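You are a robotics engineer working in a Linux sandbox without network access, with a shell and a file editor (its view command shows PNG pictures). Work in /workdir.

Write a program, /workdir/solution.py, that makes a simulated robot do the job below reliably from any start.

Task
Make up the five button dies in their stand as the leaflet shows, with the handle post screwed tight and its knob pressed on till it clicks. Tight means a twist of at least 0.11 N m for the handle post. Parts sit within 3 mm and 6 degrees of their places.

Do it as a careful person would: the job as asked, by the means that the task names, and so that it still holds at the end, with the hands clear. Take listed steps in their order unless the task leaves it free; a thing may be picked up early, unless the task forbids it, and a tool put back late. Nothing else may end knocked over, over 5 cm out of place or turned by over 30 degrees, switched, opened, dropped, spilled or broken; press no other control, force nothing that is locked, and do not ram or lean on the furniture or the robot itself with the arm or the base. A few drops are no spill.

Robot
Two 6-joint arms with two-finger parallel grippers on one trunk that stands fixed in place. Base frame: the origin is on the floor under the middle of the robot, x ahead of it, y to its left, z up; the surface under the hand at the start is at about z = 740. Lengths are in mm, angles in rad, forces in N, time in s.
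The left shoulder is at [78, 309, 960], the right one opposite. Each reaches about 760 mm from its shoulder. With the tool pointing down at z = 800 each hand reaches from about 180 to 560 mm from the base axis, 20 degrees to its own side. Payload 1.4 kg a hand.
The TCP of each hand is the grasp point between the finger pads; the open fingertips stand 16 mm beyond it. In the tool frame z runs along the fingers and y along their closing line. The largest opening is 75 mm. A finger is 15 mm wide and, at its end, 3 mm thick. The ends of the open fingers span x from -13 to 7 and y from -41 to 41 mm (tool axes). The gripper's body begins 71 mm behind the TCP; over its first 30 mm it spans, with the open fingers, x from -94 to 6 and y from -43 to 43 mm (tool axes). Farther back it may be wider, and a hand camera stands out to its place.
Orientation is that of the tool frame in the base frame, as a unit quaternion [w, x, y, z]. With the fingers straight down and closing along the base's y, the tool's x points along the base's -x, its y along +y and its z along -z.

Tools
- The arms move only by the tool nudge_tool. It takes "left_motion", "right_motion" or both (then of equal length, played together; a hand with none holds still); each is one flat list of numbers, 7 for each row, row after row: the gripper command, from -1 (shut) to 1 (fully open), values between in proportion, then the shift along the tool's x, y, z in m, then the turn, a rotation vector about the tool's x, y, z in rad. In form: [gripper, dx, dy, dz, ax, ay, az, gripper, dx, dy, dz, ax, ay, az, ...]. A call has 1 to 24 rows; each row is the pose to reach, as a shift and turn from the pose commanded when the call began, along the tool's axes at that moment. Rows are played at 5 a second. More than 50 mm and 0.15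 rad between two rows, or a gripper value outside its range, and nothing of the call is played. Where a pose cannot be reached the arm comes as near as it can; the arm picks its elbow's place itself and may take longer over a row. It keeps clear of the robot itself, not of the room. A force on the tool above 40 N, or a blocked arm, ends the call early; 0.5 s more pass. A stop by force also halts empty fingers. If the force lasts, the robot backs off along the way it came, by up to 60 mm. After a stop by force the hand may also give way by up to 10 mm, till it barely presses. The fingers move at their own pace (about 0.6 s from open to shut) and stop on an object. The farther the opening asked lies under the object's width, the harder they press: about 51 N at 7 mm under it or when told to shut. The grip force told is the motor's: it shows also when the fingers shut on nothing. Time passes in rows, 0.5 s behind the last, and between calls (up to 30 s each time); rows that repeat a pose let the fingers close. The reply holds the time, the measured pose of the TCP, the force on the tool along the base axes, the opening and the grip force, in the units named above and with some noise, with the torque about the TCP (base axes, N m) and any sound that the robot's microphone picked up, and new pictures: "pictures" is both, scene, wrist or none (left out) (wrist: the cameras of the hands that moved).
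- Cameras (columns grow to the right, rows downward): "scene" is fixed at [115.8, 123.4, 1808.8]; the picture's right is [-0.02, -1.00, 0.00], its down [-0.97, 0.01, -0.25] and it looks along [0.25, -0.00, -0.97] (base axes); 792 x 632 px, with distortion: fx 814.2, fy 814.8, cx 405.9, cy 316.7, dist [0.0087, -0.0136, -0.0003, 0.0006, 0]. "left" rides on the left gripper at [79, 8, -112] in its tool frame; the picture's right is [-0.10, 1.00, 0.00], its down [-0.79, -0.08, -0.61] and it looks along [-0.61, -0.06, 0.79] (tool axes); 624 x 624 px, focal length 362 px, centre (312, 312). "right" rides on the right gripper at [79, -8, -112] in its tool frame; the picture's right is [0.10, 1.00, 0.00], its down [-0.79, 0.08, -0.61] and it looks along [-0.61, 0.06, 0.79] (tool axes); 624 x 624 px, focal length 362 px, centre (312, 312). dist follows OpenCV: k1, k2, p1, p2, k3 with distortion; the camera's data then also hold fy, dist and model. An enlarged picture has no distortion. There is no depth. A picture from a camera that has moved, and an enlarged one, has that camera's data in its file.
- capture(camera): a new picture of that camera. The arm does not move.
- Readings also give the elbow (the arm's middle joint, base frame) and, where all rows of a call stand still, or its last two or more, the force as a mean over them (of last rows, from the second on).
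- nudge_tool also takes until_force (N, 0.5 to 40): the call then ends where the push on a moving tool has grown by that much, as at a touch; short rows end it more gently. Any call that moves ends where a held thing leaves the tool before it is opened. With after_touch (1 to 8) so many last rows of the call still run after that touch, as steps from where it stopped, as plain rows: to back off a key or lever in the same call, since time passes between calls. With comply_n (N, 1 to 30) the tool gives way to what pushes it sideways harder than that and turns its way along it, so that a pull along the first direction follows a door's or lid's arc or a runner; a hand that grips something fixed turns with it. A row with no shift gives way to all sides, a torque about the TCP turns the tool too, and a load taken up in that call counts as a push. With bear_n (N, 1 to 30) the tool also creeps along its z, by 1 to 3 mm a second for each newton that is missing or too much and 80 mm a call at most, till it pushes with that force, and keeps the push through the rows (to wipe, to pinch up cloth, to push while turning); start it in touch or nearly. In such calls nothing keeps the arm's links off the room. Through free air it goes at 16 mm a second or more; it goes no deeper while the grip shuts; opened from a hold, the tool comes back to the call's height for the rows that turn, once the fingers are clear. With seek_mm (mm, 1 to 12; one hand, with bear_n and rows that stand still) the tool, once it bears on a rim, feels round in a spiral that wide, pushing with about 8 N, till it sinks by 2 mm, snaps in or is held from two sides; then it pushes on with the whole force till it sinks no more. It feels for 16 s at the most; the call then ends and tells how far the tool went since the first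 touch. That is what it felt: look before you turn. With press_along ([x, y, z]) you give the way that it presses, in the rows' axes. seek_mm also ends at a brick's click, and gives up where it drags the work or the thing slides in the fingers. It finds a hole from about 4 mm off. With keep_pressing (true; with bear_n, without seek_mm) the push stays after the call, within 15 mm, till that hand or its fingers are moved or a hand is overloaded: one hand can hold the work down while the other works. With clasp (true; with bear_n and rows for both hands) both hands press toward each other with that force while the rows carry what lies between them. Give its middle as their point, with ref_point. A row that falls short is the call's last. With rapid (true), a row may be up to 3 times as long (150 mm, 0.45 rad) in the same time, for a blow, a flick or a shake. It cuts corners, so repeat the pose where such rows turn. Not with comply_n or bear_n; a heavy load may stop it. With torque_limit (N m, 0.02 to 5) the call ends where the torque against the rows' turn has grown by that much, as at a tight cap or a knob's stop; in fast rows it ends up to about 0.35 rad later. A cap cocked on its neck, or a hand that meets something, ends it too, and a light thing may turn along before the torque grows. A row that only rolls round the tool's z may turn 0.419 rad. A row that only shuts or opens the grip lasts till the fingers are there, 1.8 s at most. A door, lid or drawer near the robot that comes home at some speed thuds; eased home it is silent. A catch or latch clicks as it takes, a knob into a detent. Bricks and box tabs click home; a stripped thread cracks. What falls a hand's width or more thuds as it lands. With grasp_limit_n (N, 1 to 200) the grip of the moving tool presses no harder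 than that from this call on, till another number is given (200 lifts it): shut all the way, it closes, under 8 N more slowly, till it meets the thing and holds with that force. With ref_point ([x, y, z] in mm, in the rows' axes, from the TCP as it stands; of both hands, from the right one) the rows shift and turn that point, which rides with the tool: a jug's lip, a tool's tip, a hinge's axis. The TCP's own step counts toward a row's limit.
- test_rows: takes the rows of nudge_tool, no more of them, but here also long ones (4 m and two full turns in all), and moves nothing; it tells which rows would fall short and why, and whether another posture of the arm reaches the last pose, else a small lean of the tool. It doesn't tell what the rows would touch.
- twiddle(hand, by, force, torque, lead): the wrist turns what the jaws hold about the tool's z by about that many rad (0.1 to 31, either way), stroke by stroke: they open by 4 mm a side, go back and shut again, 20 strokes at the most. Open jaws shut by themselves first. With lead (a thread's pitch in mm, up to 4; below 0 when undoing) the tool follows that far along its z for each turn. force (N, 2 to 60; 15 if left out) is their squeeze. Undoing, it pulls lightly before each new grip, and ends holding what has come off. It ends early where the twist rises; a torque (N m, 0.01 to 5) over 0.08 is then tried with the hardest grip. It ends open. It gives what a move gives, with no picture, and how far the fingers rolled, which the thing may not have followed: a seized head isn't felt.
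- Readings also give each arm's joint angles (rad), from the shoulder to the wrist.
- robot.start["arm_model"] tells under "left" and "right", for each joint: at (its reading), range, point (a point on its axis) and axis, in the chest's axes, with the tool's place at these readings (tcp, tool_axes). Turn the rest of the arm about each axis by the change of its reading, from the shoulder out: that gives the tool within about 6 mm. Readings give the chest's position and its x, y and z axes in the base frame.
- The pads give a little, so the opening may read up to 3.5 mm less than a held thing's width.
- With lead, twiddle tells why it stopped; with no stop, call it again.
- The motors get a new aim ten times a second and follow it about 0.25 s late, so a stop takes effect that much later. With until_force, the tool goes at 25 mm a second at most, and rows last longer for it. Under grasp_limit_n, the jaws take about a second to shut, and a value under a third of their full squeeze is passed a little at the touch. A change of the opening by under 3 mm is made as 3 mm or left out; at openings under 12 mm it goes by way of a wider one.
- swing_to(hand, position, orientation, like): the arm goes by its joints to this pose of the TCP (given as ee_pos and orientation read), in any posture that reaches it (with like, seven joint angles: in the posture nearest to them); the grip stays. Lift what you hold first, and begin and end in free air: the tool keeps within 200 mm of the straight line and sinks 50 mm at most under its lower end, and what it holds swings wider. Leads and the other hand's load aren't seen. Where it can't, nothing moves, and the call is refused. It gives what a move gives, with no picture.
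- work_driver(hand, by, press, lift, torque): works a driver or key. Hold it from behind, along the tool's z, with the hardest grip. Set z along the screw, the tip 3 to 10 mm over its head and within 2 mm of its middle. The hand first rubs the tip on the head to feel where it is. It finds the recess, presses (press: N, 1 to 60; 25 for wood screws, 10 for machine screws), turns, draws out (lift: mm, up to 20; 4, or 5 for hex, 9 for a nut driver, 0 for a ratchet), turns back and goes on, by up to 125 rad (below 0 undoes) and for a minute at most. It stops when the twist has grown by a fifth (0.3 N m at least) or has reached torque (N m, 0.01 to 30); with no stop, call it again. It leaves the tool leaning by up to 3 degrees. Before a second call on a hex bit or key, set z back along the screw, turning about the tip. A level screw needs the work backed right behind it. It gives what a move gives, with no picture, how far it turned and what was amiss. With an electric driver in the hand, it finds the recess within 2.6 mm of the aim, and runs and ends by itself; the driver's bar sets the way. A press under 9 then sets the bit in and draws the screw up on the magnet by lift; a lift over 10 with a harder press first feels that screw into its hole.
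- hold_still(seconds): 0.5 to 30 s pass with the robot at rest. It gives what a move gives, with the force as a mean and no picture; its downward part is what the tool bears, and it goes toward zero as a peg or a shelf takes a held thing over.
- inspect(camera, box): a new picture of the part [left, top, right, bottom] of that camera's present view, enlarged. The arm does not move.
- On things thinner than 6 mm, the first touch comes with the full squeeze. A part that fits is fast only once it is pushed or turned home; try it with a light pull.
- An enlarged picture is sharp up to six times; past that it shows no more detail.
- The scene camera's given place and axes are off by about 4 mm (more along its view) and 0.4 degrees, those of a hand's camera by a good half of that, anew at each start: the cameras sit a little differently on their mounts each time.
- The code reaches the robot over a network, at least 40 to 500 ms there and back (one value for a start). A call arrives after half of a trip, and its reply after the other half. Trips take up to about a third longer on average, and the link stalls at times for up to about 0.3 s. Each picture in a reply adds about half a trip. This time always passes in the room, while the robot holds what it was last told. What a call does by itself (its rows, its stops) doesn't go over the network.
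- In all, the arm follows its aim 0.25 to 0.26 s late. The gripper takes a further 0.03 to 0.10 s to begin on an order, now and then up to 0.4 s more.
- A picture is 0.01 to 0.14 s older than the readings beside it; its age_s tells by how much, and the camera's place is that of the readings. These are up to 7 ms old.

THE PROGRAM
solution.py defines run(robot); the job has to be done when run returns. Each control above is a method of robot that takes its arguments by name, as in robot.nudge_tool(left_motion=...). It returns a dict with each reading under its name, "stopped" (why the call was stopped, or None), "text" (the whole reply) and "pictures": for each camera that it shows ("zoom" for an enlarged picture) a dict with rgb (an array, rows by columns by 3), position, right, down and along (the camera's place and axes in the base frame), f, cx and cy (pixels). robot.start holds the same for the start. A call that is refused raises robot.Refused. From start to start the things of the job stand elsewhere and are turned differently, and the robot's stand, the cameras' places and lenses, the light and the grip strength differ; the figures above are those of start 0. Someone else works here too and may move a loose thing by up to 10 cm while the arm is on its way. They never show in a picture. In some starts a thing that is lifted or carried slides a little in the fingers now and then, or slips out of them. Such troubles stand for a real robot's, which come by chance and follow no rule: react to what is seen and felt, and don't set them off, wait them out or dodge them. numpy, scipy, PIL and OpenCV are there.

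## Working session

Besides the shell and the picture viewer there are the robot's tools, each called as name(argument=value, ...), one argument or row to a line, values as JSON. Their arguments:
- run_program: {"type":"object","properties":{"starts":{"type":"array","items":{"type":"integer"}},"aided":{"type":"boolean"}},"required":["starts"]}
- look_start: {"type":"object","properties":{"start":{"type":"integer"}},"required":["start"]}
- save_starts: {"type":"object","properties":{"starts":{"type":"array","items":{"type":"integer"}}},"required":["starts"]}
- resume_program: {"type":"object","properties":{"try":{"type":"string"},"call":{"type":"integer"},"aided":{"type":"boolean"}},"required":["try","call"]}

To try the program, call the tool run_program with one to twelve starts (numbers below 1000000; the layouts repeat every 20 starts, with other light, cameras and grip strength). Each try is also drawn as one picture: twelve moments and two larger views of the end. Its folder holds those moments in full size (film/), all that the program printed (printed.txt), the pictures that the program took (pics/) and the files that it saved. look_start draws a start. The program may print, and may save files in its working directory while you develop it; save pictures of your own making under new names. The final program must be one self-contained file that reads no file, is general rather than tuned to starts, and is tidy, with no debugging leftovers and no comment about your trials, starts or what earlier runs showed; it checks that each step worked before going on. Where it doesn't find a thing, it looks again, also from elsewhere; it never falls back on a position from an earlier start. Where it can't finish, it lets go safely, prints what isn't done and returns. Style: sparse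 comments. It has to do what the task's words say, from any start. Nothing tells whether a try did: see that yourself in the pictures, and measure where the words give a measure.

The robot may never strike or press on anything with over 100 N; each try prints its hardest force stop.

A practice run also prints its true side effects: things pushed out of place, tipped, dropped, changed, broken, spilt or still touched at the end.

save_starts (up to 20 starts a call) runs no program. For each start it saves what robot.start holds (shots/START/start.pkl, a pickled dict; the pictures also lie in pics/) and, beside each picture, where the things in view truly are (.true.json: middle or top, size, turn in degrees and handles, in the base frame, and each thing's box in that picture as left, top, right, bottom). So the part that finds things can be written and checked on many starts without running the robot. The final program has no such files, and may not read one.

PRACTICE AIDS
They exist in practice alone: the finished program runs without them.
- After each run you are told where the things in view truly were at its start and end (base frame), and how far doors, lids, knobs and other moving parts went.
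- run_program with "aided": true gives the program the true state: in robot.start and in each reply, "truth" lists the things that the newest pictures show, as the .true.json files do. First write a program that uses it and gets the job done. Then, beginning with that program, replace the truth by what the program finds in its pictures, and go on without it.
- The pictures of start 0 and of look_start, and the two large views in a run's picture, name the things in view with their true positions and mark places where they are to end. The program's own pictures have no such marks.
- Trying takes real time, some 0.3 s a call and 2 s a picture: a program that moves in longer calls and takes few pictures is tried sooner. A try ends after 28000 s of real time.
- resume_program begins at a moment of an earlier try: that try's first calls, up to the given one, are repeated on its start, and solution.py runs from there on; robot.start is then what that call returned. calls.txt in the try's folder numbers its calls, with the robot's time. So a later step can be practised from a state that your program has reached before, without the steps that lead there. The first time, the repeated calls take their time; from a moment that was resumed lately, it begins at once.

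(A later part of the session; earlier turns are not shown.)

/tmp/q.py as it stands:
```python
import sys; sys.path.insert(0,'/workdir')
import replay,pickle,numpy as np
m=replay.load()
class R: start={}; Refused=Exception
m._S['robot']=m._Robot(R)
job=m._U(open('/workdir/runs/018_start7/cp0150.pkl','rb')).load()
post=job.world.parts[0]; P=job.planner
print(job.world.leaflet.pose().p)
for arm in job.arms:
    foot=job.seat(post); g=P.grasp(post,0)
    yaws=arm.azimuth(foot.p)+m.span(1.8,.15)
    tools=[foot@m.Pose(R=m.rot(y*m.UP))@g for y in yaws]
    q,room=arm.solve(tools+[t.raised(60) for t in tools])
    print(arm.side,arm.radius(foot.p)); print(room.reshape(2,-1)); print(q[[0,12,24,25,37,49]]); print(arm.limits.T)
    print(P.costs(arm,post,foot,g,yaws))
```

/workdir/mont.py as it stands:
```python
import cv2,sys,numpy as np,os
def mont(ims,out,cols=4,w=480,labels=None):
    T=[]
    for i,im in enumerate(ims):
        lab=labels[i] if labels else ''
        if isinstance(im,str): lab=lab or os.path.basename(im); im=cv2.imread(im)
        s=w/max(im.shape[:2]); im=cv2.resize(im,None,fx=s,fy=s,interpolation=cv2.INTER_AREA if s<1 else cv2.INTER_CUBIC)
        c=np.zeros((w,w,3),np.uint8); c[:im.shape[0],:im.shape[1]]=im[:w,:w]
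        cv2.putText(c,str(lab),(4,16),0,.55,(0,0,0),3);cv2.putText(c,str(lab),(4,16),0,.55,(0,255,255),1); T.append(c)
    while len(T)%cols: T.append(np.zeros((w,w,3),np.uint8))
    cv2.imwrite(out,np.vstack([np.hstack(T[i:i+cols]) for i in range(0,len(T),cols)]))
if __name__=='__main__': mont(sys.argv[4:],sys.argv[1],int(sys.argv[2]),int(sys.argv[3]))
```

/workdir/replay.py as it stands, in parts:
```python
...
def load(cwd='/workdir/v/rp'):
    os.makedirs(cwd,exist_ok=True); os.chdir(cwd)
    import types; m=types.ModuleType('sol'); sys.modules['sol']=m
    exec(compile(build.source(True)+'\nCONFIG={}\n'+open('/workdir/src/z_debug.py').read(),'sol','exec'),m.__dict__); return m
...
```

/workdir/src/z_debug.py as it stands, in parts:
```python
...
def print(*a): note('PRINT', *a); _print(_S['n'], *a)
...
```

```bash
cd /workdir && echo --3; awk '$1<=112' runs/018_start3/notes.txt | cut -c1-170 | head -75; echo --9; head -30 runs/018_start9/notes.txt | cut -c1-200
```

```text
--3
   0 look scene stand:82 leaflet:36 tray:54
   0 look fingers fingers:91 [-1.4 -0.2 -0.7] [-0.1  0.   0. ]
   0 look fingers fingers:88 [ 0.6 -1.1  0.9] [ 0.   0.2 -0.1]
   2 went left 12 lag [ 0.76  0.04 -1.  ] off [-0.76 -0.05 -1.5 ]
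   5 went right 25 lag [-1.44 -0.55 -2.19] off [ 1.44  0.55 -0.31]
   6 look scene tray:61
   8 went left 8 lag [ 0.27 -0.65 -1.3 ] off [-0.26  0.65 -1.2 ]
   9 look left tray:93 +s1:79 +s3:79 +p0:79 +p2:76 +p3:71 +a2:69 +a4:61 [0.7 6.  1.6] [ 1.2 -1.7 -3.1]
  11 went left 13 lag [ 0.9   0.32 -1.54] off [-0.64 -0.37 -0.95]
  12 look left tray:91/0.5 a2:65/0.3 s3:69 p0:69 p2:71 p3:73 +a0:69 [ 2.4  0.7 -0. ] [-0.1 -0.2 -0.4]
  15 went right 27 lag [ 0.17 -1.1  -1.89] off [-0.18  1.1  -0.61]
  16 look right stand:59/0.1 tray:64 +s4:82 +p1:74 +s0:74 +knob:95/0.5 +s2:82 +a1:57 +post:82/0.5 +a3:53 [1.8 1.9 3.1] [-0.3 -2.2  0.3]
  18 went right 12 lag [-0.44 -0.73 -3.02] off [0.64 0.76 0.52]
  19 look right stand:56/0.3 tray:87/0.5 post:68 a1:63/0.3 a3:54 s2:81 s4:85/0.6 p1:73 +p4:63 [ 1.  -2.4 -0.2] [ 0.  -0.1  0.2]
  22 went right 26 lag [-0.15 -1.17 -2.13] off [ 0.18  1.35 -0.37]
  25 went left 26 lag [ 0.24  0.07 -2.74] off [-0.64 -0.19  0.24]
  26 look left stand:82 tray:77/0.2 a1:63 a3:53/0.5 s0:85/0.4 s4:77 p1:84 [ 0.1 -1.7 -1.9] [ 0.5 -0.5 -0.3]
  26 ===== post sim 75 real 81 cpu 14
  26 route post right 4.50 0.00 None [11.98  4.55]
  29 went left 26 lag [ 2.09 -0.89 -1.48] off [-2.05  1.12 -0.86]
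  32 went right 27 lag [ 0.92 -1.35 -2.61] off [-0.8   1.47  0.1 ]
  33 look right stand:56/0.2 tray:88/0.4 post:73 a3:57 s2:83 p1:72 p4:64 [ 0.2 -0.8 -0.4] [ 0.1  0.1 -0.1]
  34 at grasp off [0.8  1.03 0.95] lag [ 0.33 -2.17 -3.46]
  35 gap 24.60 26.00
  36 lost red sleeve 0.04
  36 look right tray:58/0.2 post:75 a3:49 p1:74 p4:62 [-0.4 -1.4 -0.4] [0.3 0.2 0.1]
  36 in hand [ 0.09  0.07 14.89] [-0.  0. -1.]
  39 went right 35 lag [ 2.24  0.33 -1.1 ] off [-2.21  0.5  -1.18]
  40 look right stand:80 tray:88/0.2 post:69 s4:74 [ 0.9  1.9 -5. ] [-0.7  0.2 -0.2]
  40 in hand [ 0.29  0.04 14.66] [-0.01  0.   -1.  ]
  42 look right stand:79 tray:89/0.2 post:77 s4:75 [-0.1 -0.4 -0.4] [0.  0.1 0.1]
  42 above seen [ 0.05 -0.5  -4.77] 0.33
  43 pushed [-0.76 -0.27 -6.56] [ 1.   5.9 -1.4]
  45    text nudge_tool right hand out of reach, approached as far as the arm can: row 8 (row 8: the arm can't take that pose from this posture; short by 1.0 mm and 0.052
  46    text nudge_tool right hand out of reach, approached as far as the arm can: row 1 (row 1: the arm can't take that pose from this posture; short by 2.0 mm and 0.07 
  47 look right stand:76 post:81 [ 1.7  1.3 -2. ] [ 0.2  0.  -0. ]
  47 stroke 0 2.92 -0.68 False [-0.06 -0.39  3.89] 0.75 [-0.2   0.31  0.07]
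  49    text nudge_tool right hand out of reach, approached as far as the arm can: row 9 (row 9: joint 6 at its end (1 is at the shoulder); short by 1.0 mm and 0.122 rad)
  50    text nudge_tool right hand out of reach, approached as far as the arm can: row 1 (row 1: joint 6 at its end (1 is at the shoulder); short by 1.0 mm and 0.105 rad)
  51 gap 24.20 26.00
  52 look right stand:80 post:77 s4:68 [ 2.4 -2.  -0.5] [-0.1 -0.  -0.4]
  52 in hand [ 2.59 -0.12  8.28] [-0.02 -0.01 -1.  ]
  53    text nudge_tool right hand out of reach, approached as far as the arm can: row 1 (row 1: joint 6 at its end (1 is at the shoulder); short by 4.0 mm and 0.105 rad)
  55 look right stand:76 post:82 [ 0.1  0.7 -1. ] [-0.  -0.1  0. ]
  55 stroke 1 2.91 -0.69 False [ 0.   -0.11  4.09] 0.56 [ 0.07 -0.01  0.06]
  57    text nudge_tool right hand out of reach, approached as far as the arm can: row 8 (row 8: joint 6 at its end (1 is at the shoulder); short by 2.0 mm and 0.14 rad)
  58    text nudge_tool right hand out of reach, approached as far as the arm can: row 1 (row 1: joint 6 at its end (1 is at the shoulder); short by 1.0 mm and 0.105 rad)
  59 gap 24.20 26.00
  60 look right stand:81 post:77 s4:70 [ 0.2 -0.9 -0.2] [-0.1 -0.1  0.1]
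  60 in hand [ 4.4  -0.15  8.48] [-0.01  0.01 -1.  ]
  61    text nudge_tool right hand out of reach, approached as far as the arm can: row 1 (row 1: joint 6 at its end (1 is at the shoulder); short by 5.0 mm and 0.105 rad)
  63 look right stand:75 post:84 [-0.1 -0.4 -0.5] [-0.1 -0.1 -0. ]
  63 stroke 2 2.92 -0.68 False [-0.07 -0.05  4.16] 0.44 [-0.37  0.24  0.06]
  65    text nudge_tool right hand out of reach, approached as far as the arm can: row 8 (row 8: joint 6 at its end (1 is at the shoulder); short by 2.0 mm and 0.14 rad)
  66    text nudge_tool right hand out of reach, approached as far as the arm can: row 1 (row 1: joint 6 at its end (1 is at the shoulder); short by 1.0 mm and 0.105 rad)
  67 gap 24.40 26.00
  68 look right stand:81 post:78 s4:71 [ 0.8 -1.  -0.1] [-0.1 -0.1  0. ]
  68 in hand [ 4.67 -0.16 10.01] [-0.01  0.02 -1.  ]
  69    text nudge_tool right hand out of reach, approached as far as the arm can: row 1 (row 1: joint 6 at its end (1 is at the shoulder); short by 4.0 mm and 0.105 rad)
  70    text nudge_tool right hand out of reach, approached as far as the arm can: row 8 (row 8: joint 4 at its end (1 is at the shoulder); short by 3.0 mm and 0.07 rad)
  71 look right stand:75 post:82 [-0.4 -0.6 -0.5] [-0.2 -0.1 -0. ]
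  71 stroke 3 2.92 -0.68 False [-0.1   0.01  3.95] 0.48 [-0.21  0.05  0.  ]
  73    text nudge_tool right hand out of reach, approached as far as the arm can: row 8 (row 8: joint 6 at its end (1 is at the shoulder); short by 3.0 mm and 0.175 rad)
  74    text nudge_tool right hand out of reach, approached as far as the arm can: row 1 (row 1: joint 6 at its end (1 is at the shoulder); short by 2.0 mm and 0.122 rad)
  75 gap 24.40 26.00
  76 look right stand:82 post:78 s4:71 [ 0.7 -1.5 -0.1] [-0.   0.  -0.1]
  76 in hand [ 7.65 -0.3   8.64] [-0.03  0.02 -1.  ]
  77    text nudge_tool right hand out of reach, approached as far as the arm can: row 1 (row 1: joint 6 at its end (1 is at the shoulder); short by 5.0 mm and 0.105 rad)
  78    text nudge_tool right hand out of reach, approached as far as the arm can: row 8 (row 8: the arm can't take that pose from this posture; short by 2.0 mm and 0.07 
  79 look right stand:75 post:82 [-0.1 -0.9 -0.4] [-0.1 -0.1 -0. ]
  79 stroke 4 2.92 -0.68 False [-0.1  -0.06  3.75] 0.46 [-0.11  0.1  -0.01]
  81    text nudge_tool right hand out of reach, approached as far as the arm can: row 8 (row 8: joint 6 at its end (1 is at the shoulder); short by 4.0 mm and 0.175 rad)
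  82    text nudge_tool right hand out of reach, approached as far as the arm can: row 1 (row 1: joint 6 at its end (1 is at the shoulder); short by 1.0 mm and 0.122 rad)
  83 gap 0.00 26.00
  85 PRINT the fingers missed the post
--9
   0 look scene stand:83 leaflet:80 tray:44
   0 look fingers fingers:95 [ 2.6 -0.9 -2.1] [ 0. -0.  0.]
   0 look fingers fingers:91 [-2.2  1.2  1. ] [-0.  0.  0.]
   2 went left 12 lag [ 1.7  -1.06 -2.13] off [-1.7   1.04 -0.39]
   5 went right 26 lag [-0.6  -1.21 -1.58] off [ 0.6   1.2  -0.92]
   6 look scene 
   8 went left 9 lag [ 1.17 -1.94 -1.23] off [-1.18  1.93 -1.28]
   9 look left stand:83/0.1 tray:40 +p3:76 +s3:73 +p0:73 +p2:73 +a2:68 +s1:70 +a4:57 +a0:75/0.5 [-0.6  3.  -2.7] [-1.8 -2.3  1.8]
  11 went left 14 lag [ 0.19 -1.28 -3.69] off [-0.1   1.15  1.27]
  12 look left stand:93/0.0 tray:63/0.5 a0:63 a2:66/0.5 s3:54 p0:61 p2:65 p3:68 [1.  0.4 0.8] [-0.4  0.2 -0.1]
  14 went left 20 lag [ 0.17 -1.12 -1.4 ] off [-0.31  1.14 -1.12]
  15 look left stand:82 p0:73 +s2:81 [-0.9 -2.6  0.8] [1.4 0.7 0.3]
  17 went left 21 lag [ 0.82 -1.65 -1.41] off [-0.85  1.89 -1.25]
  18 look left stand:86/0.0 tray:46 a0:74/0.4 a2:63 a4:63 s1:72 s3:69 p0:74 p2:74 p3:72 [-0.   0.7  0.3] [-0.1  0.  -0.1]
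  20 went left 13 lag [ 0.03 -1.44 -2.47] off [-0.12  1.34 -0.16]
  21 look left stand:91/0.0 tray:61/0.5 a0:65 a2:65/0.4 s3:59 p0:60 p2:67 p3:72 [0.3 0.3 0.8] [-0.1 -0.  -0.1]
  24 went left 26 lag [-0.66 -0.32 -2.87] off [ 0.51  0.22 -0.03]
  25 look left stand:83/0.4 s2:84 +post:73 +a3:58 [-1.2 -0.3 -1.5] [ 0.3 -0.1  0.1]
  27 went left 15 lag [-0.34 -0.92 -2.55] off [0.52 0.91 0.26]
  28 look left stand:80 tray:93/0.2 a0:62 p0:74 [ 0.5 -1.3  1.4] [ 0.2  0.2 -0.1]
  31 went right 31 lag [ 0.92 -1.02 -2.92] off [-0.92  1.02  0.44]
  32 look right stand:64/0.6 post:67 a3:61 s2:79 p0:83/0.3 +p4:72/0.5 +a1:46 [  0.  -14.4   0.7] [-0.6  3.  -1.6]
  34 went left 16 lag [ 0.38 -0.82 -2.07] off [-0.56  1.36 -1.25]
  35 lost blue anvil 0.05
  35 look left stand:95/0.0 tray:71/0.5 a0:65 a2:74/0.1 s3:51 p0:61 p2:65 p3:75 [ 0.7  0.1 -0. ] [-0.1 -0.  -0. ]
  37 went right 15 lag [ 0.75 -1.7  -0.56] off [-1.06  2.   -1.96]
  38 look right post:75 a3:59/0.4 s2:81 p4:61 +p1:75 [ 2.5  2.6 -1.2] [ 1.  -0.1 -0.2]
  40 went left 14 lag [ 0.39 -1.26 -4.08] off [-0.74  1.39  1.28]
  41 look left tray:62/0.3 a0:70 p2:58/0.3 p3:63 [ 1.2 -1.1 -1. ] [-0.1  0.1  0.1]
  43 went right 15 lag [-1.6  -0.91 -3.01] off [1.1  0.97 0.55]
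```

```bash
cd /workdir && python3 - <<'E'
import pickle,numpy as np
np.set_printoptions(suppress=True,precision=2,linewidth=200)
L=pickle.load(open('runs/018_start3/log.pkl','rb'))
for l in L:
    if l[0]=='call' and 43<=l[1]<=54:
        r=l[4]; print(l[1],np.array(r['right_ee_pos']),np.array(r['right_joint angles']),[x for x in r['text'].splitlines() if 'reach' in x or 'allow' in x])
s=pickle.load(open('runs/018_start3/start.pkl','rb'))
print(np.array(s['arm_model']['right']['range']).T)
E
ls runs/018_start7/*.pkl | head -4; sed -i 's/cp0150/cp0151/' /tmp/q.py; python3 /tmp/q.py; python3 mont.py v/m.jpg 2 792 runs/018_start9/o0006_scene.jpg runs/018_start3/o0006_scene.jpg
```

```text
43 [278.9 153.5 823. ] [ 1.19  1.    0.    0.96  1.2   1.52 -1.95] ["right joints allow a turn about the tool's z of: [0.873, 0.0]"]
44 [279.3 153.4 820.2] [ 1.19  1.    0.    0.97  1.19  1.52 -1.95] ["right joints allow a turn about the tool's z of: [0.873, 0.0]"]
45 [277.9 154.3 820.7] [ 1.18  1.34  0.    0.29  1.5   1.52 -1.  ] ["right hand out of reach, approached as far as the arm can: row 8 (row 8: the arm can't take that pose from this posture; short by 1.0 mm and 0.052 rad)", "right joints allow a turn about the tool's z of: [0.0, -1.047]"]
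46 [275.9 154.1 820. ] [ 1.18  1.31  0.    0.37  1.45  1.52 -0.94] ["right hand out of reach, approached as far as the arm can: row 1 (row 1: the arm can't take that pose from this posture; short by 2.0 mm and 0.07 rad)", "right joints allow a turn about the tool's z of: [0.0, -1.047]"]
47 [277.3 154.3 820.3] [ 1.18  1.31  0.    0.37  1.45  1.52 -0.94] ["right joints allow a turn about the tool's z of: [0.0, -1.047]"]
48 [276.7 152.5 815.7] [ 1.18  1.31  0.    0.39  1.44  1.52 -0.94] ["right joints allow a turn about the tool's z of: [0.0, -1.047]"]
49 [275.9 152.4 813.4] [ 1.19  0.97  0.    1.06  1.13  1.52 -2.05] ['right hand out of reach, approached as far as the arm can: row 9 (row 9: joint 6 at its end (1 is at the shoulder); short by 1.0 mm and 0.122 rad)', "right joints allow a turn about the tool's z of: [1.047, 0.0]"]
50 [275.8 152.8 813.4] [ 1.19  0.97  0.    1.06  1.13  1.52 -2.05] ['right hand out of reach, approached as far as the arm can: row 1 (row 1: joint 6 at its end (1 is at the shoulder); short by 1.0 mm and 0.105 rad)', "right joints allow a turn about the tool's z of: [1.047, 0.0]"]
51 [275.6 154.2 814.1] [ 1.19  0.97  0.    1.06  1.13  1.52 -2.05] ["right joints allow a turn about the tool's z of: [1.047, 0.0]"]
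52 [275.6 154.2 814.1] [ 1.19  0.97  0.    1.06  1.13  1.52 -2.05] ["right joints allow a turn about the tool's z of: [1.047, 0.0]"]
53 [275.6 154.2 814.1] [ 1.19  0.97  0.    1.06  1.13  1.52 -2.05] ['right hand out of reach, approached as far as the arm can: row 1 (row 1: joint 6 at its end (1 is at the shoulder); short by 4.0 mm and 0.105 rad)', "right joints allow a turn about the tool's z of: [1.047, 0.0]"]
54 [275.4 155.3 814.2] [ 1.19  1.26  0.    0.5   1.38  1.53 -1.05] ["right joints allow a turn about the tool's z of: [0.0, -0.873]"]
[[-2.58 -1.54  0.    0.03 -1.54  0.03 -2.06]
 [ 3.02  2.06  0.    3.05  1.54  3.11  2.06]]
runs/018_start7/cp0019.pkl
runs/018_start7/cp0151.pkl
runs/018_start7/cp0174.pkl
runs/018_start7/cp0214.pkl
[582.69  91.26 740.  ]
left 450.47219124558166
[[ 0.36  0.33  0.31  0.28  0.25  0.22  0.19  0.17  0.15  0.12  0.11  0.1   0.09  0.1   0.1   0.12  0.14  0.16  0.18  0.21  0.24  0.26  0.29  0.32  0.32]
 [ 0.27  0.24  0.21  0.18  0.15  0.12  0.09  0.05  0.02 -0.01 -0.04 -0.07 -0.08 -0.07 -0.05 -0.02  0.01  0.04  0.07  0.11  0.14  0.17  0.2   0.22  0.25]]
[[ 0.64  0.84  1.31  1.07  1.59 -1.67]
 [ 0.55  1.12  0.78  1.32  1.6   0.03]
 [ 0.46  0.85  1.28  1.09  1.6   1.74]
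 [ 0.64  0.78  1.17  1.27  1.59 -1.67]
 [ 0.55  1.17  0.44  1.61  1.6   0.04]
 [ 0.46  0.79  1.13  1.29  1.6   1.74]]
[[-2.58 -1.54  0.03 -1.54  0.03 -2.06]
 [ 3.02  2.06  3.05  1.54  3.11  2.06]]
[2.07 1.97 1.93 1.96 2.1  2.41 3.08  inf  inf  inf  inf  inf  inf  inf  inf  inf  inf  inf  inf 2.74 2.33 2.15 2.1  2.13 2.22]
right 528.6651719322414
[[ 0.08  0.03 -0.04 -0.17 -1.   -1.   -1.   -1.   -1.   -1.   -1.   -1.   -1.   -1.   -1.   -1.   -1.   -1.   -1.   -1.   -1.   -1.   -0.07  0.01  0.06]
 [-0.11 -1.   -1.   -1.   -1.   -1.   -1.   -1.   -1.   -1.   -1.   -1.   -1.   -1.   -1.   -1.   -1.   -1.   -1.   -1.   -1.   -1.   -1.   -1.   -0.17]]
[[ 0.67  1.13  0.75  1.23  1.54  1.85]
 [ 0.76  1.46  0.1   1.54  1.55  0.14]
 [ 0.85  1.14  0.72  1.25  1.56 -1.57]
 [ 0.67  1.2   0.36  1.54  1.54  1.85]
 [ 0.76  1.35  0.1   1.64  1.55  0.14]
 [ 0.85  1.26  0.24  1.61  1.56 -1.57]]
[[-2.58 -1.54  0.03 -1.54  0.03 -2.06]
 [ 3.02  2.06  3.05  1.54  3.11  2.06]]
[inf inf inf inf inf inf inf inf inf inf inf inf inf inf inf inf inf inf inf inf inf inf inf inf inf]
```

View /workdir/v/m.jpg

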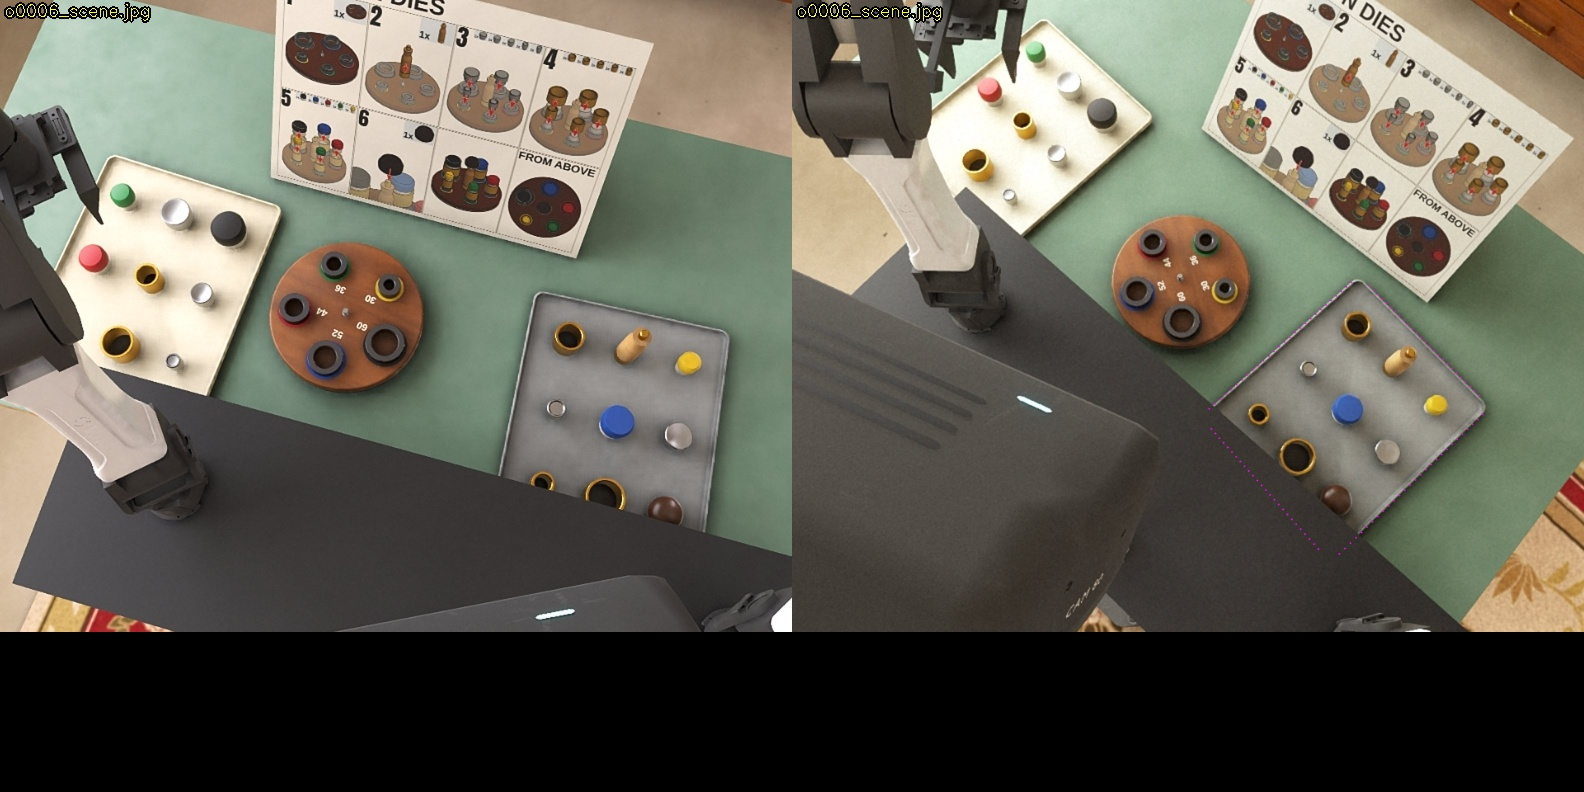

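```bash
cd /workdir && awk '$1>=83 && $1<=112' runs/018_start3/notes.txt | cut -c1-170 | head -30; awk '$1>=182 && $1<=204' runs/018_start3/notes.txt | cut -c1-170; python3 - <<'E'
import pickle,numpy as np
np.set_printoptions(suppress=True,precision=2,linewidth=200)
L=pickle.load(open('runs/018_start3/log.pkl','rb'))
for l in L:
    if l[0]=='call' and (191<=l[1]<=197 or 369<=l[1]<=373) and 'right_ee_pos' in l[4]:
        r=l[4]; print(l[1],list(l[3])[0][:5],np.array(r['left_ee_pos']),np.array(r['left_joint angles']),np.array(r['right_ee_pos']),np.array(r['right_joint angles']))
E
```

```text
  83 gap 0.00 26.00
  85 PRINT the fingers missed the post
  85 route post left 0.90 0.00 None [0.88 8.94]
  86    text nudge_tool right hand out of reach, approached as far as the arm can: row 1 (row 1: joint 6 at its end (1 is at the shoulder); short by 5.0 mm and 0.122 rad)
  87    text nudge_tool right hand out of reach, approached as far as the arm can: row 2 (row 2: joint 4 at its end (1 is at the shoulder); short by 19.0 mm and 0.087 rad
  88 went right 48 lag [   0.96 -658.54   45.88] off [  6.79 666.63 -53.62]
  89    text nudge_tool left hand out of reach, approached as far as the arm can: row 18 (row 18: the arm would meet the other arm; short by 13.0 mm and 0.052 rad)
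  91    text nudge_tool left hand out of reach, approached as far as the arm can: row 5 (row 5: the arm would meet the other arm; short by 5.0 mm and 0.0 rad)
  91 went left 25 lag [-45.68 -91.44 -20.43] off [45.83 94.52 18.62]
  92 look left stand:66 tray:82/0.1 tray:50/0.2 post:42 a2:66/0.6 p0:76 [ 0.8 -0.2  0.5] [ 0.5 -0.2  0.1]
  93    text nudge_tool right hand out of reach, approached as far as the arm can: row 2 (row 2: joint 4 at its end (1 is at the shoulder); short by 9.0 mm and 0.0 rad)
  94    text nudge_tool right hand out of reach, approached as far as the arm can: row 1 (row 1: joint 4 at its end (1 is at the shoulder); short by 16.0 mm and 0.07 rad)
  95    text nudge_tool right hand out of reach, approached as far as the arm can: row 6 (row 6: the arm would meet the other arm; short by 4.0 mm and 0.0 rad)
  95 went right 47 lag [  -1.42 -658.53   37.31] off [  9.73 666.64 -45.01]
  96    text nudge_tool left hand out of reach, approached as far as the arm can: row 3 (row 3: the arm would meet the other arm; short by 13.0 mm and 0.052 rad)
  97    text nudge_tool left hand out of reach, approached as far as the arm can: row 3 (row 3: the arm would meet the other arm; short by 4.0 mm and 0.0 rad)
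  97 went left 11 lag [-41.57 -86.02 -21.68] off [41.54 88.7  19.67]
  98 look left stand:62 tray:88/0.1 tray:3/0.2 post:40 a2:68/0.6 p0:80 [ 0.6 -0.6 -0.3] [-0.1 -0.1 -0.1]
  99    text nudge_tool right hand out of reach, approached as far as the arm can: row 2 (row 2: joint 4 at its end (1 is at the shoulder); short by 7.0 mm and 0.0 rad)
 100    text nudge_tool right hand out of reach, approached as far as the arm can: row 1 (row 1: joint 4 at its end (1 is at the shoulder); short by 15.0 mm and 0.07 rad)
 101    text nudge_tool right hand out of reach, approached as far as the arm can: row 5 (row 5: the arm would meet the other arm; short by 4.0 mm and 0.0 rad)
 101 went right 47 lag [  -3.76 -658.38   35.92] off [ 12.15 666.45 -43.53]
 102    text nudge_tool left hand out of reach, approached as far as the arm can: row 1 (row 1: the arm would meet the other arm; short by 6.0 mm and 0.0 rad)
 103 went left 10 lag [-42.2  -81.52 -13.32] off [42.14 84.08 11.36]
 104 look left stand:64 tray:4/0.2 post:39 a2:63/0.5 p0:77 [-0.8 -0.3  0. ] [ 0.   0.2 -0.1]
 105    text nudge_tool right hand out of reach, approached as far as the arm can: row 2 (row 2: joint 4 at its end (1 is at the shoulder); short by 7.0 mm and 0.0 rad)
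 106    text nudge_tool right hand out of reach, approached as far as the arm can: row 1 (row 1: joint 4 at its end (1 is at the shoulder); short by 16.0 mm and 0.07 rad)
 107 went right 47 lag [  -6.46 -660.59   38.93] off [ 14.88 668.63 -46.47]
 108    text nudge_tool left hand out of reach, approached as far as the arm can: row 1 (row 1: the arm would meet the other arm; short by 6.0 mm and 0.0 rad)
 109 went left 10 lag [-39.45 -78.13   0.09] off [39.47 80.58 -2.14]
 182    text nudge_tool the left forearm leant on something, up to 10 N
 182 look left stand:68 post:43 [0.1 0.1 0.1] [-0. -0. -0.]
 182 PRINT the hand did not get over the post
 182 route post left 0.90 0.00 None [0.88 9.  ]
 183    text nudge_tool right hand out of reach, approached as far as the arm can: row 1 (row 1: the arm would meet the other arm; short by 9.0 mm and 0.0 rad) | the left
 184    text nudge_tool right hand out of reach, approached as far as the arm can: row 1 (row 1: the arm can't take that pose from this posture; short by 20.0 mm and 0.08
 185    text nudge_tool right hand out of reach, approached as far as the arm can: row 7 (row 7: the arm would meet the other arm; short by 4.0 mm and 0.0 rad) | the righ
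 185 went right 48 lag [  -5.22 -654.65   50.34] off [ 13.9  662.79 -58.04]
 186    text nudge_tool left hand out of reach, approached as far as the arm can: row 1 (row 1: the arm would meet the other arm; short by 10.0 mm and 0.0 rad) | the righ
 187    text nudge_tool left hand out of reach, approached as far as the arm can: row 8 (row 8: the arm would meet the other arm; short by 4.0 mm and 0.0 rad) | the left 
 187 went left 12 lag [-47.63 -54.1   33.86] off [ 47.67  55.76 -35.6 ]
 188    text nudge_tool the left forearm leant on something, up to 16 N
 188 look left stand:69 tray:0/0.2 post:45 [ 0.1 -0.1  0.3] [-0.  -0.1  0. ]
 189    text nudge_tool right hand out of reach, approached as far as the arm can: row 1 (row 1: the arm would meet the other arm; short by 10.0 mm and 0.0 rad) | the lef
 190    text nudge_tool right hand out of reach, approached as far as the arm can: row 1 (row 1: the arm can't take that pose from this posture; short by 19.0 mm and 0.08
 191    text nudge_tool right hand out of reach, approached as far as the arm can: row 8 (row 8: the arm would meet the other arm; short by 4.0 mm and 0.0 rad) | the left
 191 went right 48 lag [  -5.22 -654.75   50.64] off [ 13.88 662.89 -58.28]
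 192    text nudge_tool left hand out of reach, approached as far as the arm can: row 1 (row 1: the arm would meet the other arm; short by 10.0 mm and 0.0 rad) | the righ
 193    text nudge_tool left hand out of reach, approached as far as the arm can: row 7 (row 7: the arm would meet the other arm; short by 4.0 mm and 0.0 rad) | the left 
 193 went left 12 lag [-51.17 -52.3   36.17] off [ 51.18  53.95 -37.76]
 194    text nudge_tool the left forearm leant on something, up to 21 N
 194 look left stand:69 tray:0/0.2 post:46 [-0.   0.   0.4] [0.  0.  0.1]
 195    text nudge_tool right hand out of reach, approached as far as the arm can: row 1 (row 1: the arm would meet the other arm; short by 9.0 mm and 0.0 rad) | the left
 196    text nudge_tool right hand out of reach, approached as far as the arm can: row 1 (row 1: the arm can't take that pose from this posture; short by 16.0 mm and 0.07
 196 PRINT the right arm was stopped: stopped in row 2 (right hand): the force on the tool passed its limit at 45 N (the readings are from after the stop) (forearm on the
 196 route post left 0.90 0.00 None [0.88 9.01]
 197    text nudge_tool right hand out of reach, approached as far as the arm can: row 1 (row 1: the arm would meet the other arm; short by 8.0 mm and 0.0 rad) | stops so
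 198    text nudge_tool right hand out of reach, approached as far as the arm can: row 1 (row 1: joint 4 at its end (1 is at the shoulder); short by 18.0 mm and 0.087 rad
 199    text nudge_tool stops so far: 1, the hardest at 45 N
 199 went right 48 lag [  -9.12 -654.76   52.74] off [ 17.82 662.87 -60.28]
 200    text nudge_tool left hand out of reach, approached as far as the arm can: row 3 (row 3: the arm would meet the other arm; short by 8.0 mm and 0.0 rad) | stops so 
 201    text nudge_tool stops so far: 1, the hardest at 45 N
 201 went left 12 lag [-53.72 -51.78  24.46] off [ 53.6   53.41 -26.09]
 202    text nudge_tool stops so far: 1, the hardest at 45 N
 202 look left stand:48 tray:1/0.3 post:28 [-0.7 -0.6 -0.9] [-0.2  0.3 -0.1]
 202 PRINT the post is not where it was
 203    text nudge_tool right hand out of reach, approached as far as the arm can: row 2 (row 2: joint 4 at its end (1 is at the shoulder); short by 11.0 mm and 0.0 rad) 
 204    text nudge_tool right hand out of reach, approached as far as the arm can: row 1 (row 1: joint 4 at its end (1 is at the shoulder); short by 17.0 mm and 0.07 rad)
191 right [326.5 215.9 860.3] [ 0.3   0.27  0.    2.01  0.83  1.57 -0.02] [290.1 173.7 883.2] [ 1.18  1.17  0.    0.39  1.54  1.51 -1.79]
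192 left_ [326.6 215.9 860.3] [ 0.3   0.27  0.    2.01  0.83  1.57 -0.02] [290.1 173.7 883.2] [ 1.18  1.17  0.    0.39  1.54  1.51 -1.79]
193 left_ [328.2 214.9 858.9] [ 0.3   0.27  0.    2.01  0.82  1.57 -0.01] [290.2 173.7 883.1] [ 1.18  1.17  0.    0.39  1.54  1.51 -1.79]
194 left_ [328.3 214.9 858.9] [ 0.3   0.27  0.    2.01  0.82  1.57 -0.01] [290.2 173.7 883.1] [ 1.18  1.17  0.    0.39  1.54  1.51 -1.79]
195 right [328.4 214.9 858.8] [ 0.3   0.27  0.    2.01  0.82  1.57 -0.01] [290.2 173.7 883.1] [ 1.18  1.17  0.    0.39  1.54  1.51 -1.79]
196 right [330.4 215.5 858.2] [ 0.3   0.28  0.    2.    0.82  1.56 -0.01] [291.1 168.8 880.9] [ 1.18  1.19  0.    0.35  1.57  1.52 -1.75]
197 right [330.4 215.3 858.2] [ 0.3   0.28  0.    2.    0.82  1.56 -0.01] [292.1 170.2 881.1] [ 1.18  1.18  0.    0.39  1.55  1.52 -1.76]
369 right [360.6 231.9 789.3] [ 0.26  0.51  0.    1.99  0.61  1.62 -0.03] [317.7 200.1 818.1] [ 1.17  1.4   0.    0.2   1.39  1.55 -1.53]
370 right [360.6 231.9 789.3] [ 0.26  0.51  0.    1.99  0.61  1.62 -0.03] [317.7 200.1 818.1] [ 1.17  1.4   0.    0.2   1.39  1.56 -1.53]
371 right [360.5 231.9 789.1] [ 0.26  0.51  0.    1.99  0.61  1.62 -0.03] [317.9 200.2 818. ] [ 1.17  1.4   0.    0.2   1.39  1.56 -1.53]
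372 left_ [360.4 231.9 789. ] [ 0.26  0.51  0.    1.99  0.61  1.62 -0.03] [317.9 200.2 818. ] [ 1.17  1.4   0.    0.2   1.39  1.56 -1.53]
373 left_ [357.3 246.1 786.8] [ 0.22  0.51  0.    2.    0.61  1.64 -0.03] [319.2 205.2 816.4] [ 1.18  1.39  0.    0.24  1.35  1.58 -1.56]
```

View /workdir/runs/018_start3/film.png

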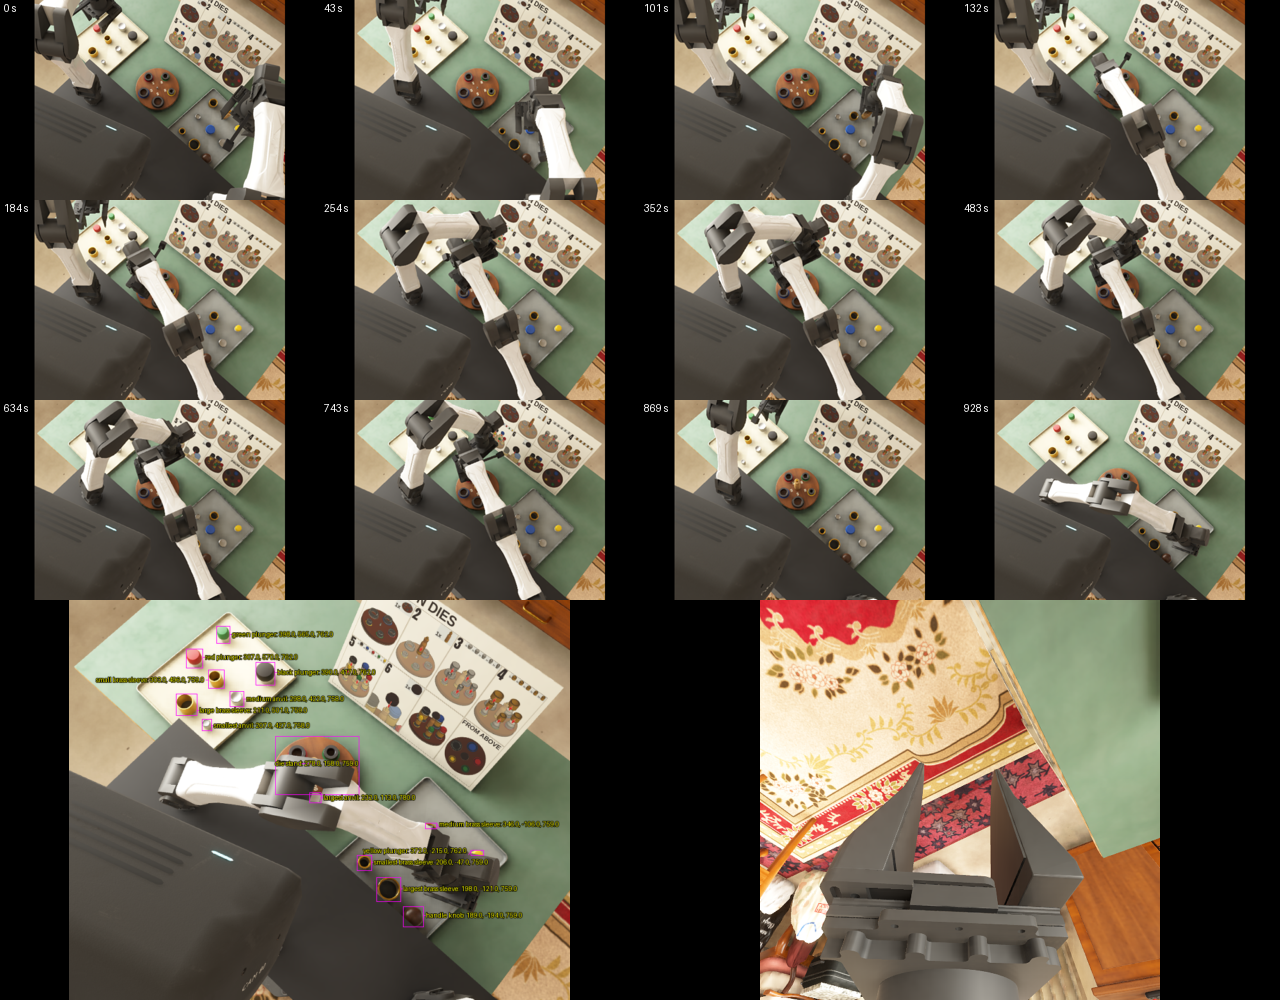

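```bash
cd /workdir && grep -c "out of reach" runs/018_*/notes.txt | tr '\n' ' '; echo; python3 - <<'E'
import pickle,glob,re,collections
c=collections.Counter()
for f in glob.glob('runs/018_*/log.pkl'):
  for l in pickle.load(open(f,'rb')):
    if l[0]=='call':
        for x in l[4]['text'].splitlines():
            if not x.startswith(('left_', 'right_', 'time_s', 'chest', 'left joints', 'right joints')): c[re.sub(r'[-\d.]+','#',x)[:230]]+=1
for k,v in c.most_common(40): print(v,k)
E
grep "look right" runs/018_start9/notes.txt | cut -c1-150 | head -20
```

```text
runs/018_start1/notes.txt:0 runs/018_start10/notes.txt:0 runs/018_start2/notes.txt:0 runs/018_start3/notes.txt:347 runs/018_start4/notes.txt:0 runs/018_start5/notes.txt:0 runs/018_start6/notes.txt:0 runs/018_start7/notes.txt:0 runs/018_start8/notes.txt:0 runs/018_start9/notes.txt:0 
396 stops so far: #, the hardest at # N
116 right hand out of reach, approached as far as the arm can: row # (row #: the arm can't take that pose from this posture; short by # mm and # rad)
107 left hand out of reach, approached as far as the arm can: row # (row #: the arm would meet the other arm; short by # mm and # rad)
88 right hand out of reach, approached as far as the arm can: row # (row #: the arm would meet the other arm; short by # mm and # rad)
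58 the left forearm leant on something, up to # N
41 the right forearm leant on something, up to # N
36 right hand out of reach, approached as far as the arm can: row # (row #: joint # at its end (# is at the shoulder); short by # mm and # rad)
15 taken
6 stopped in row # (left hand): the torque grew by the amount asked; the commanded pose is now the measured one
2 heard: snap
1 stopped in row # (right hand): the force on the tool passed its limit at # N (the readings are from after the stop) (forearm on the other arm); the commanded pose is now the measured one
1 stopped in row # (right hand): the force on the tool passed its limit at # N (the readings are from after the stop) (hand on the other arm); the commanded pose is now the measured one
1 stopped in row # (right hand): the torque grew by the amount asked; the commanded pose is now the measured one
  32 look right stand:64/0.6 post:67 a3:61 s2:79 p0:83/0.3 +p4:72/0.5 +a1:46 [  0.  -14.4   0.7] [-0.6  3.  -1.6]
  38 look right post:75 a3:59/0.4 s2:81 p4:61 +p1:75 [ 2.5  2.6 -1.2] [ 1.  -0.1 -0.2]
  44 look right p4:79 [1.4 3.  1. ] [ 0.4 -0.4 -0.4]
  55 look right stand:74/0.2 post:69 a3:40 s0:74/0.3 s2:86 s4:80 p1:65 p4:78/0.5 [-0.2 -3.9 -0.3] [-0.1  0.3 -0.1]
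  61 look right stand:81/0.0 post:80/0.6 a3:68 s0:76 s2:89/0.5 s4:90/0.5 p1:76 p4:73 +a1:44 [ 0.4 -0.8  0.4] [0.3 0.  0.2]
  67 look right a1:67 p4:75 [0.5 0.1 0.1] [-0.1 -0.1 -0.3]
  78 look right stand:84/0.1 post:84/0.2 s2:74 [-1.4  0.5 -0.9] [0.4 0.1 0.4]
  84 look right post:74/0.2 [ 0.5 -0.  -0.7] [ 0.3  0.3 -0.1]
  90 look right  [0. 0. 0.] [0. 0. 0.]
 107 look right stand:64/0.4 post:67 a3:43/0.4 s2:80 [ 0.7  0.1 -0.1] [-0.4 -0.1 -0. ]
 113 look right post:79 a1:58/0.4 s2:88 p1:78/0.6 p4:68 [ 1.1  1.3 -1. ] [ 0.1 -0.2  0.2]
 119 look right  [0. 0. 0.] [0. 0. 0.]
 130 look right stand:78/0.0 post:77 a3:42 s0:71/0.1 s2:86/0.5 s4:79 p1:70 [ 0.4 -0.5 -1.1] [ 0.  -0.2 -0.2]
 136 look right post:83/0.4 a1:54 a3:64 s0:80 s2:88/0.3 p1:80 p4:79 [0.  0.4 0.5] [-0.2 -0.1  0.1]
 142 look right a1:46/0.2 [0.4 0.  0.8] [-0.2 -0.  -0.1]
 153 look right stand:87/0.0 post:79/0.4 s2:78 [-0.8  0.9 -0.9] [ 0.  -0.   0.2]
 159 look right post:86/0.1 [0.1 1.2 0.5] [ 0.1  0.  -0. ]
 165 look right  [0. 0. 0.] [0. 0. 0.]
```

```bash
cd /workdir/runs/018_start9 && python3 ../../mont.py ../../v/m.jpg 3 520 o0055_right.jpg o0061_right.jpg o0067_right.jpg o0136_right.jpg o0142_right.jpg o0009_left.jpg
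```

```text
(no output)
```

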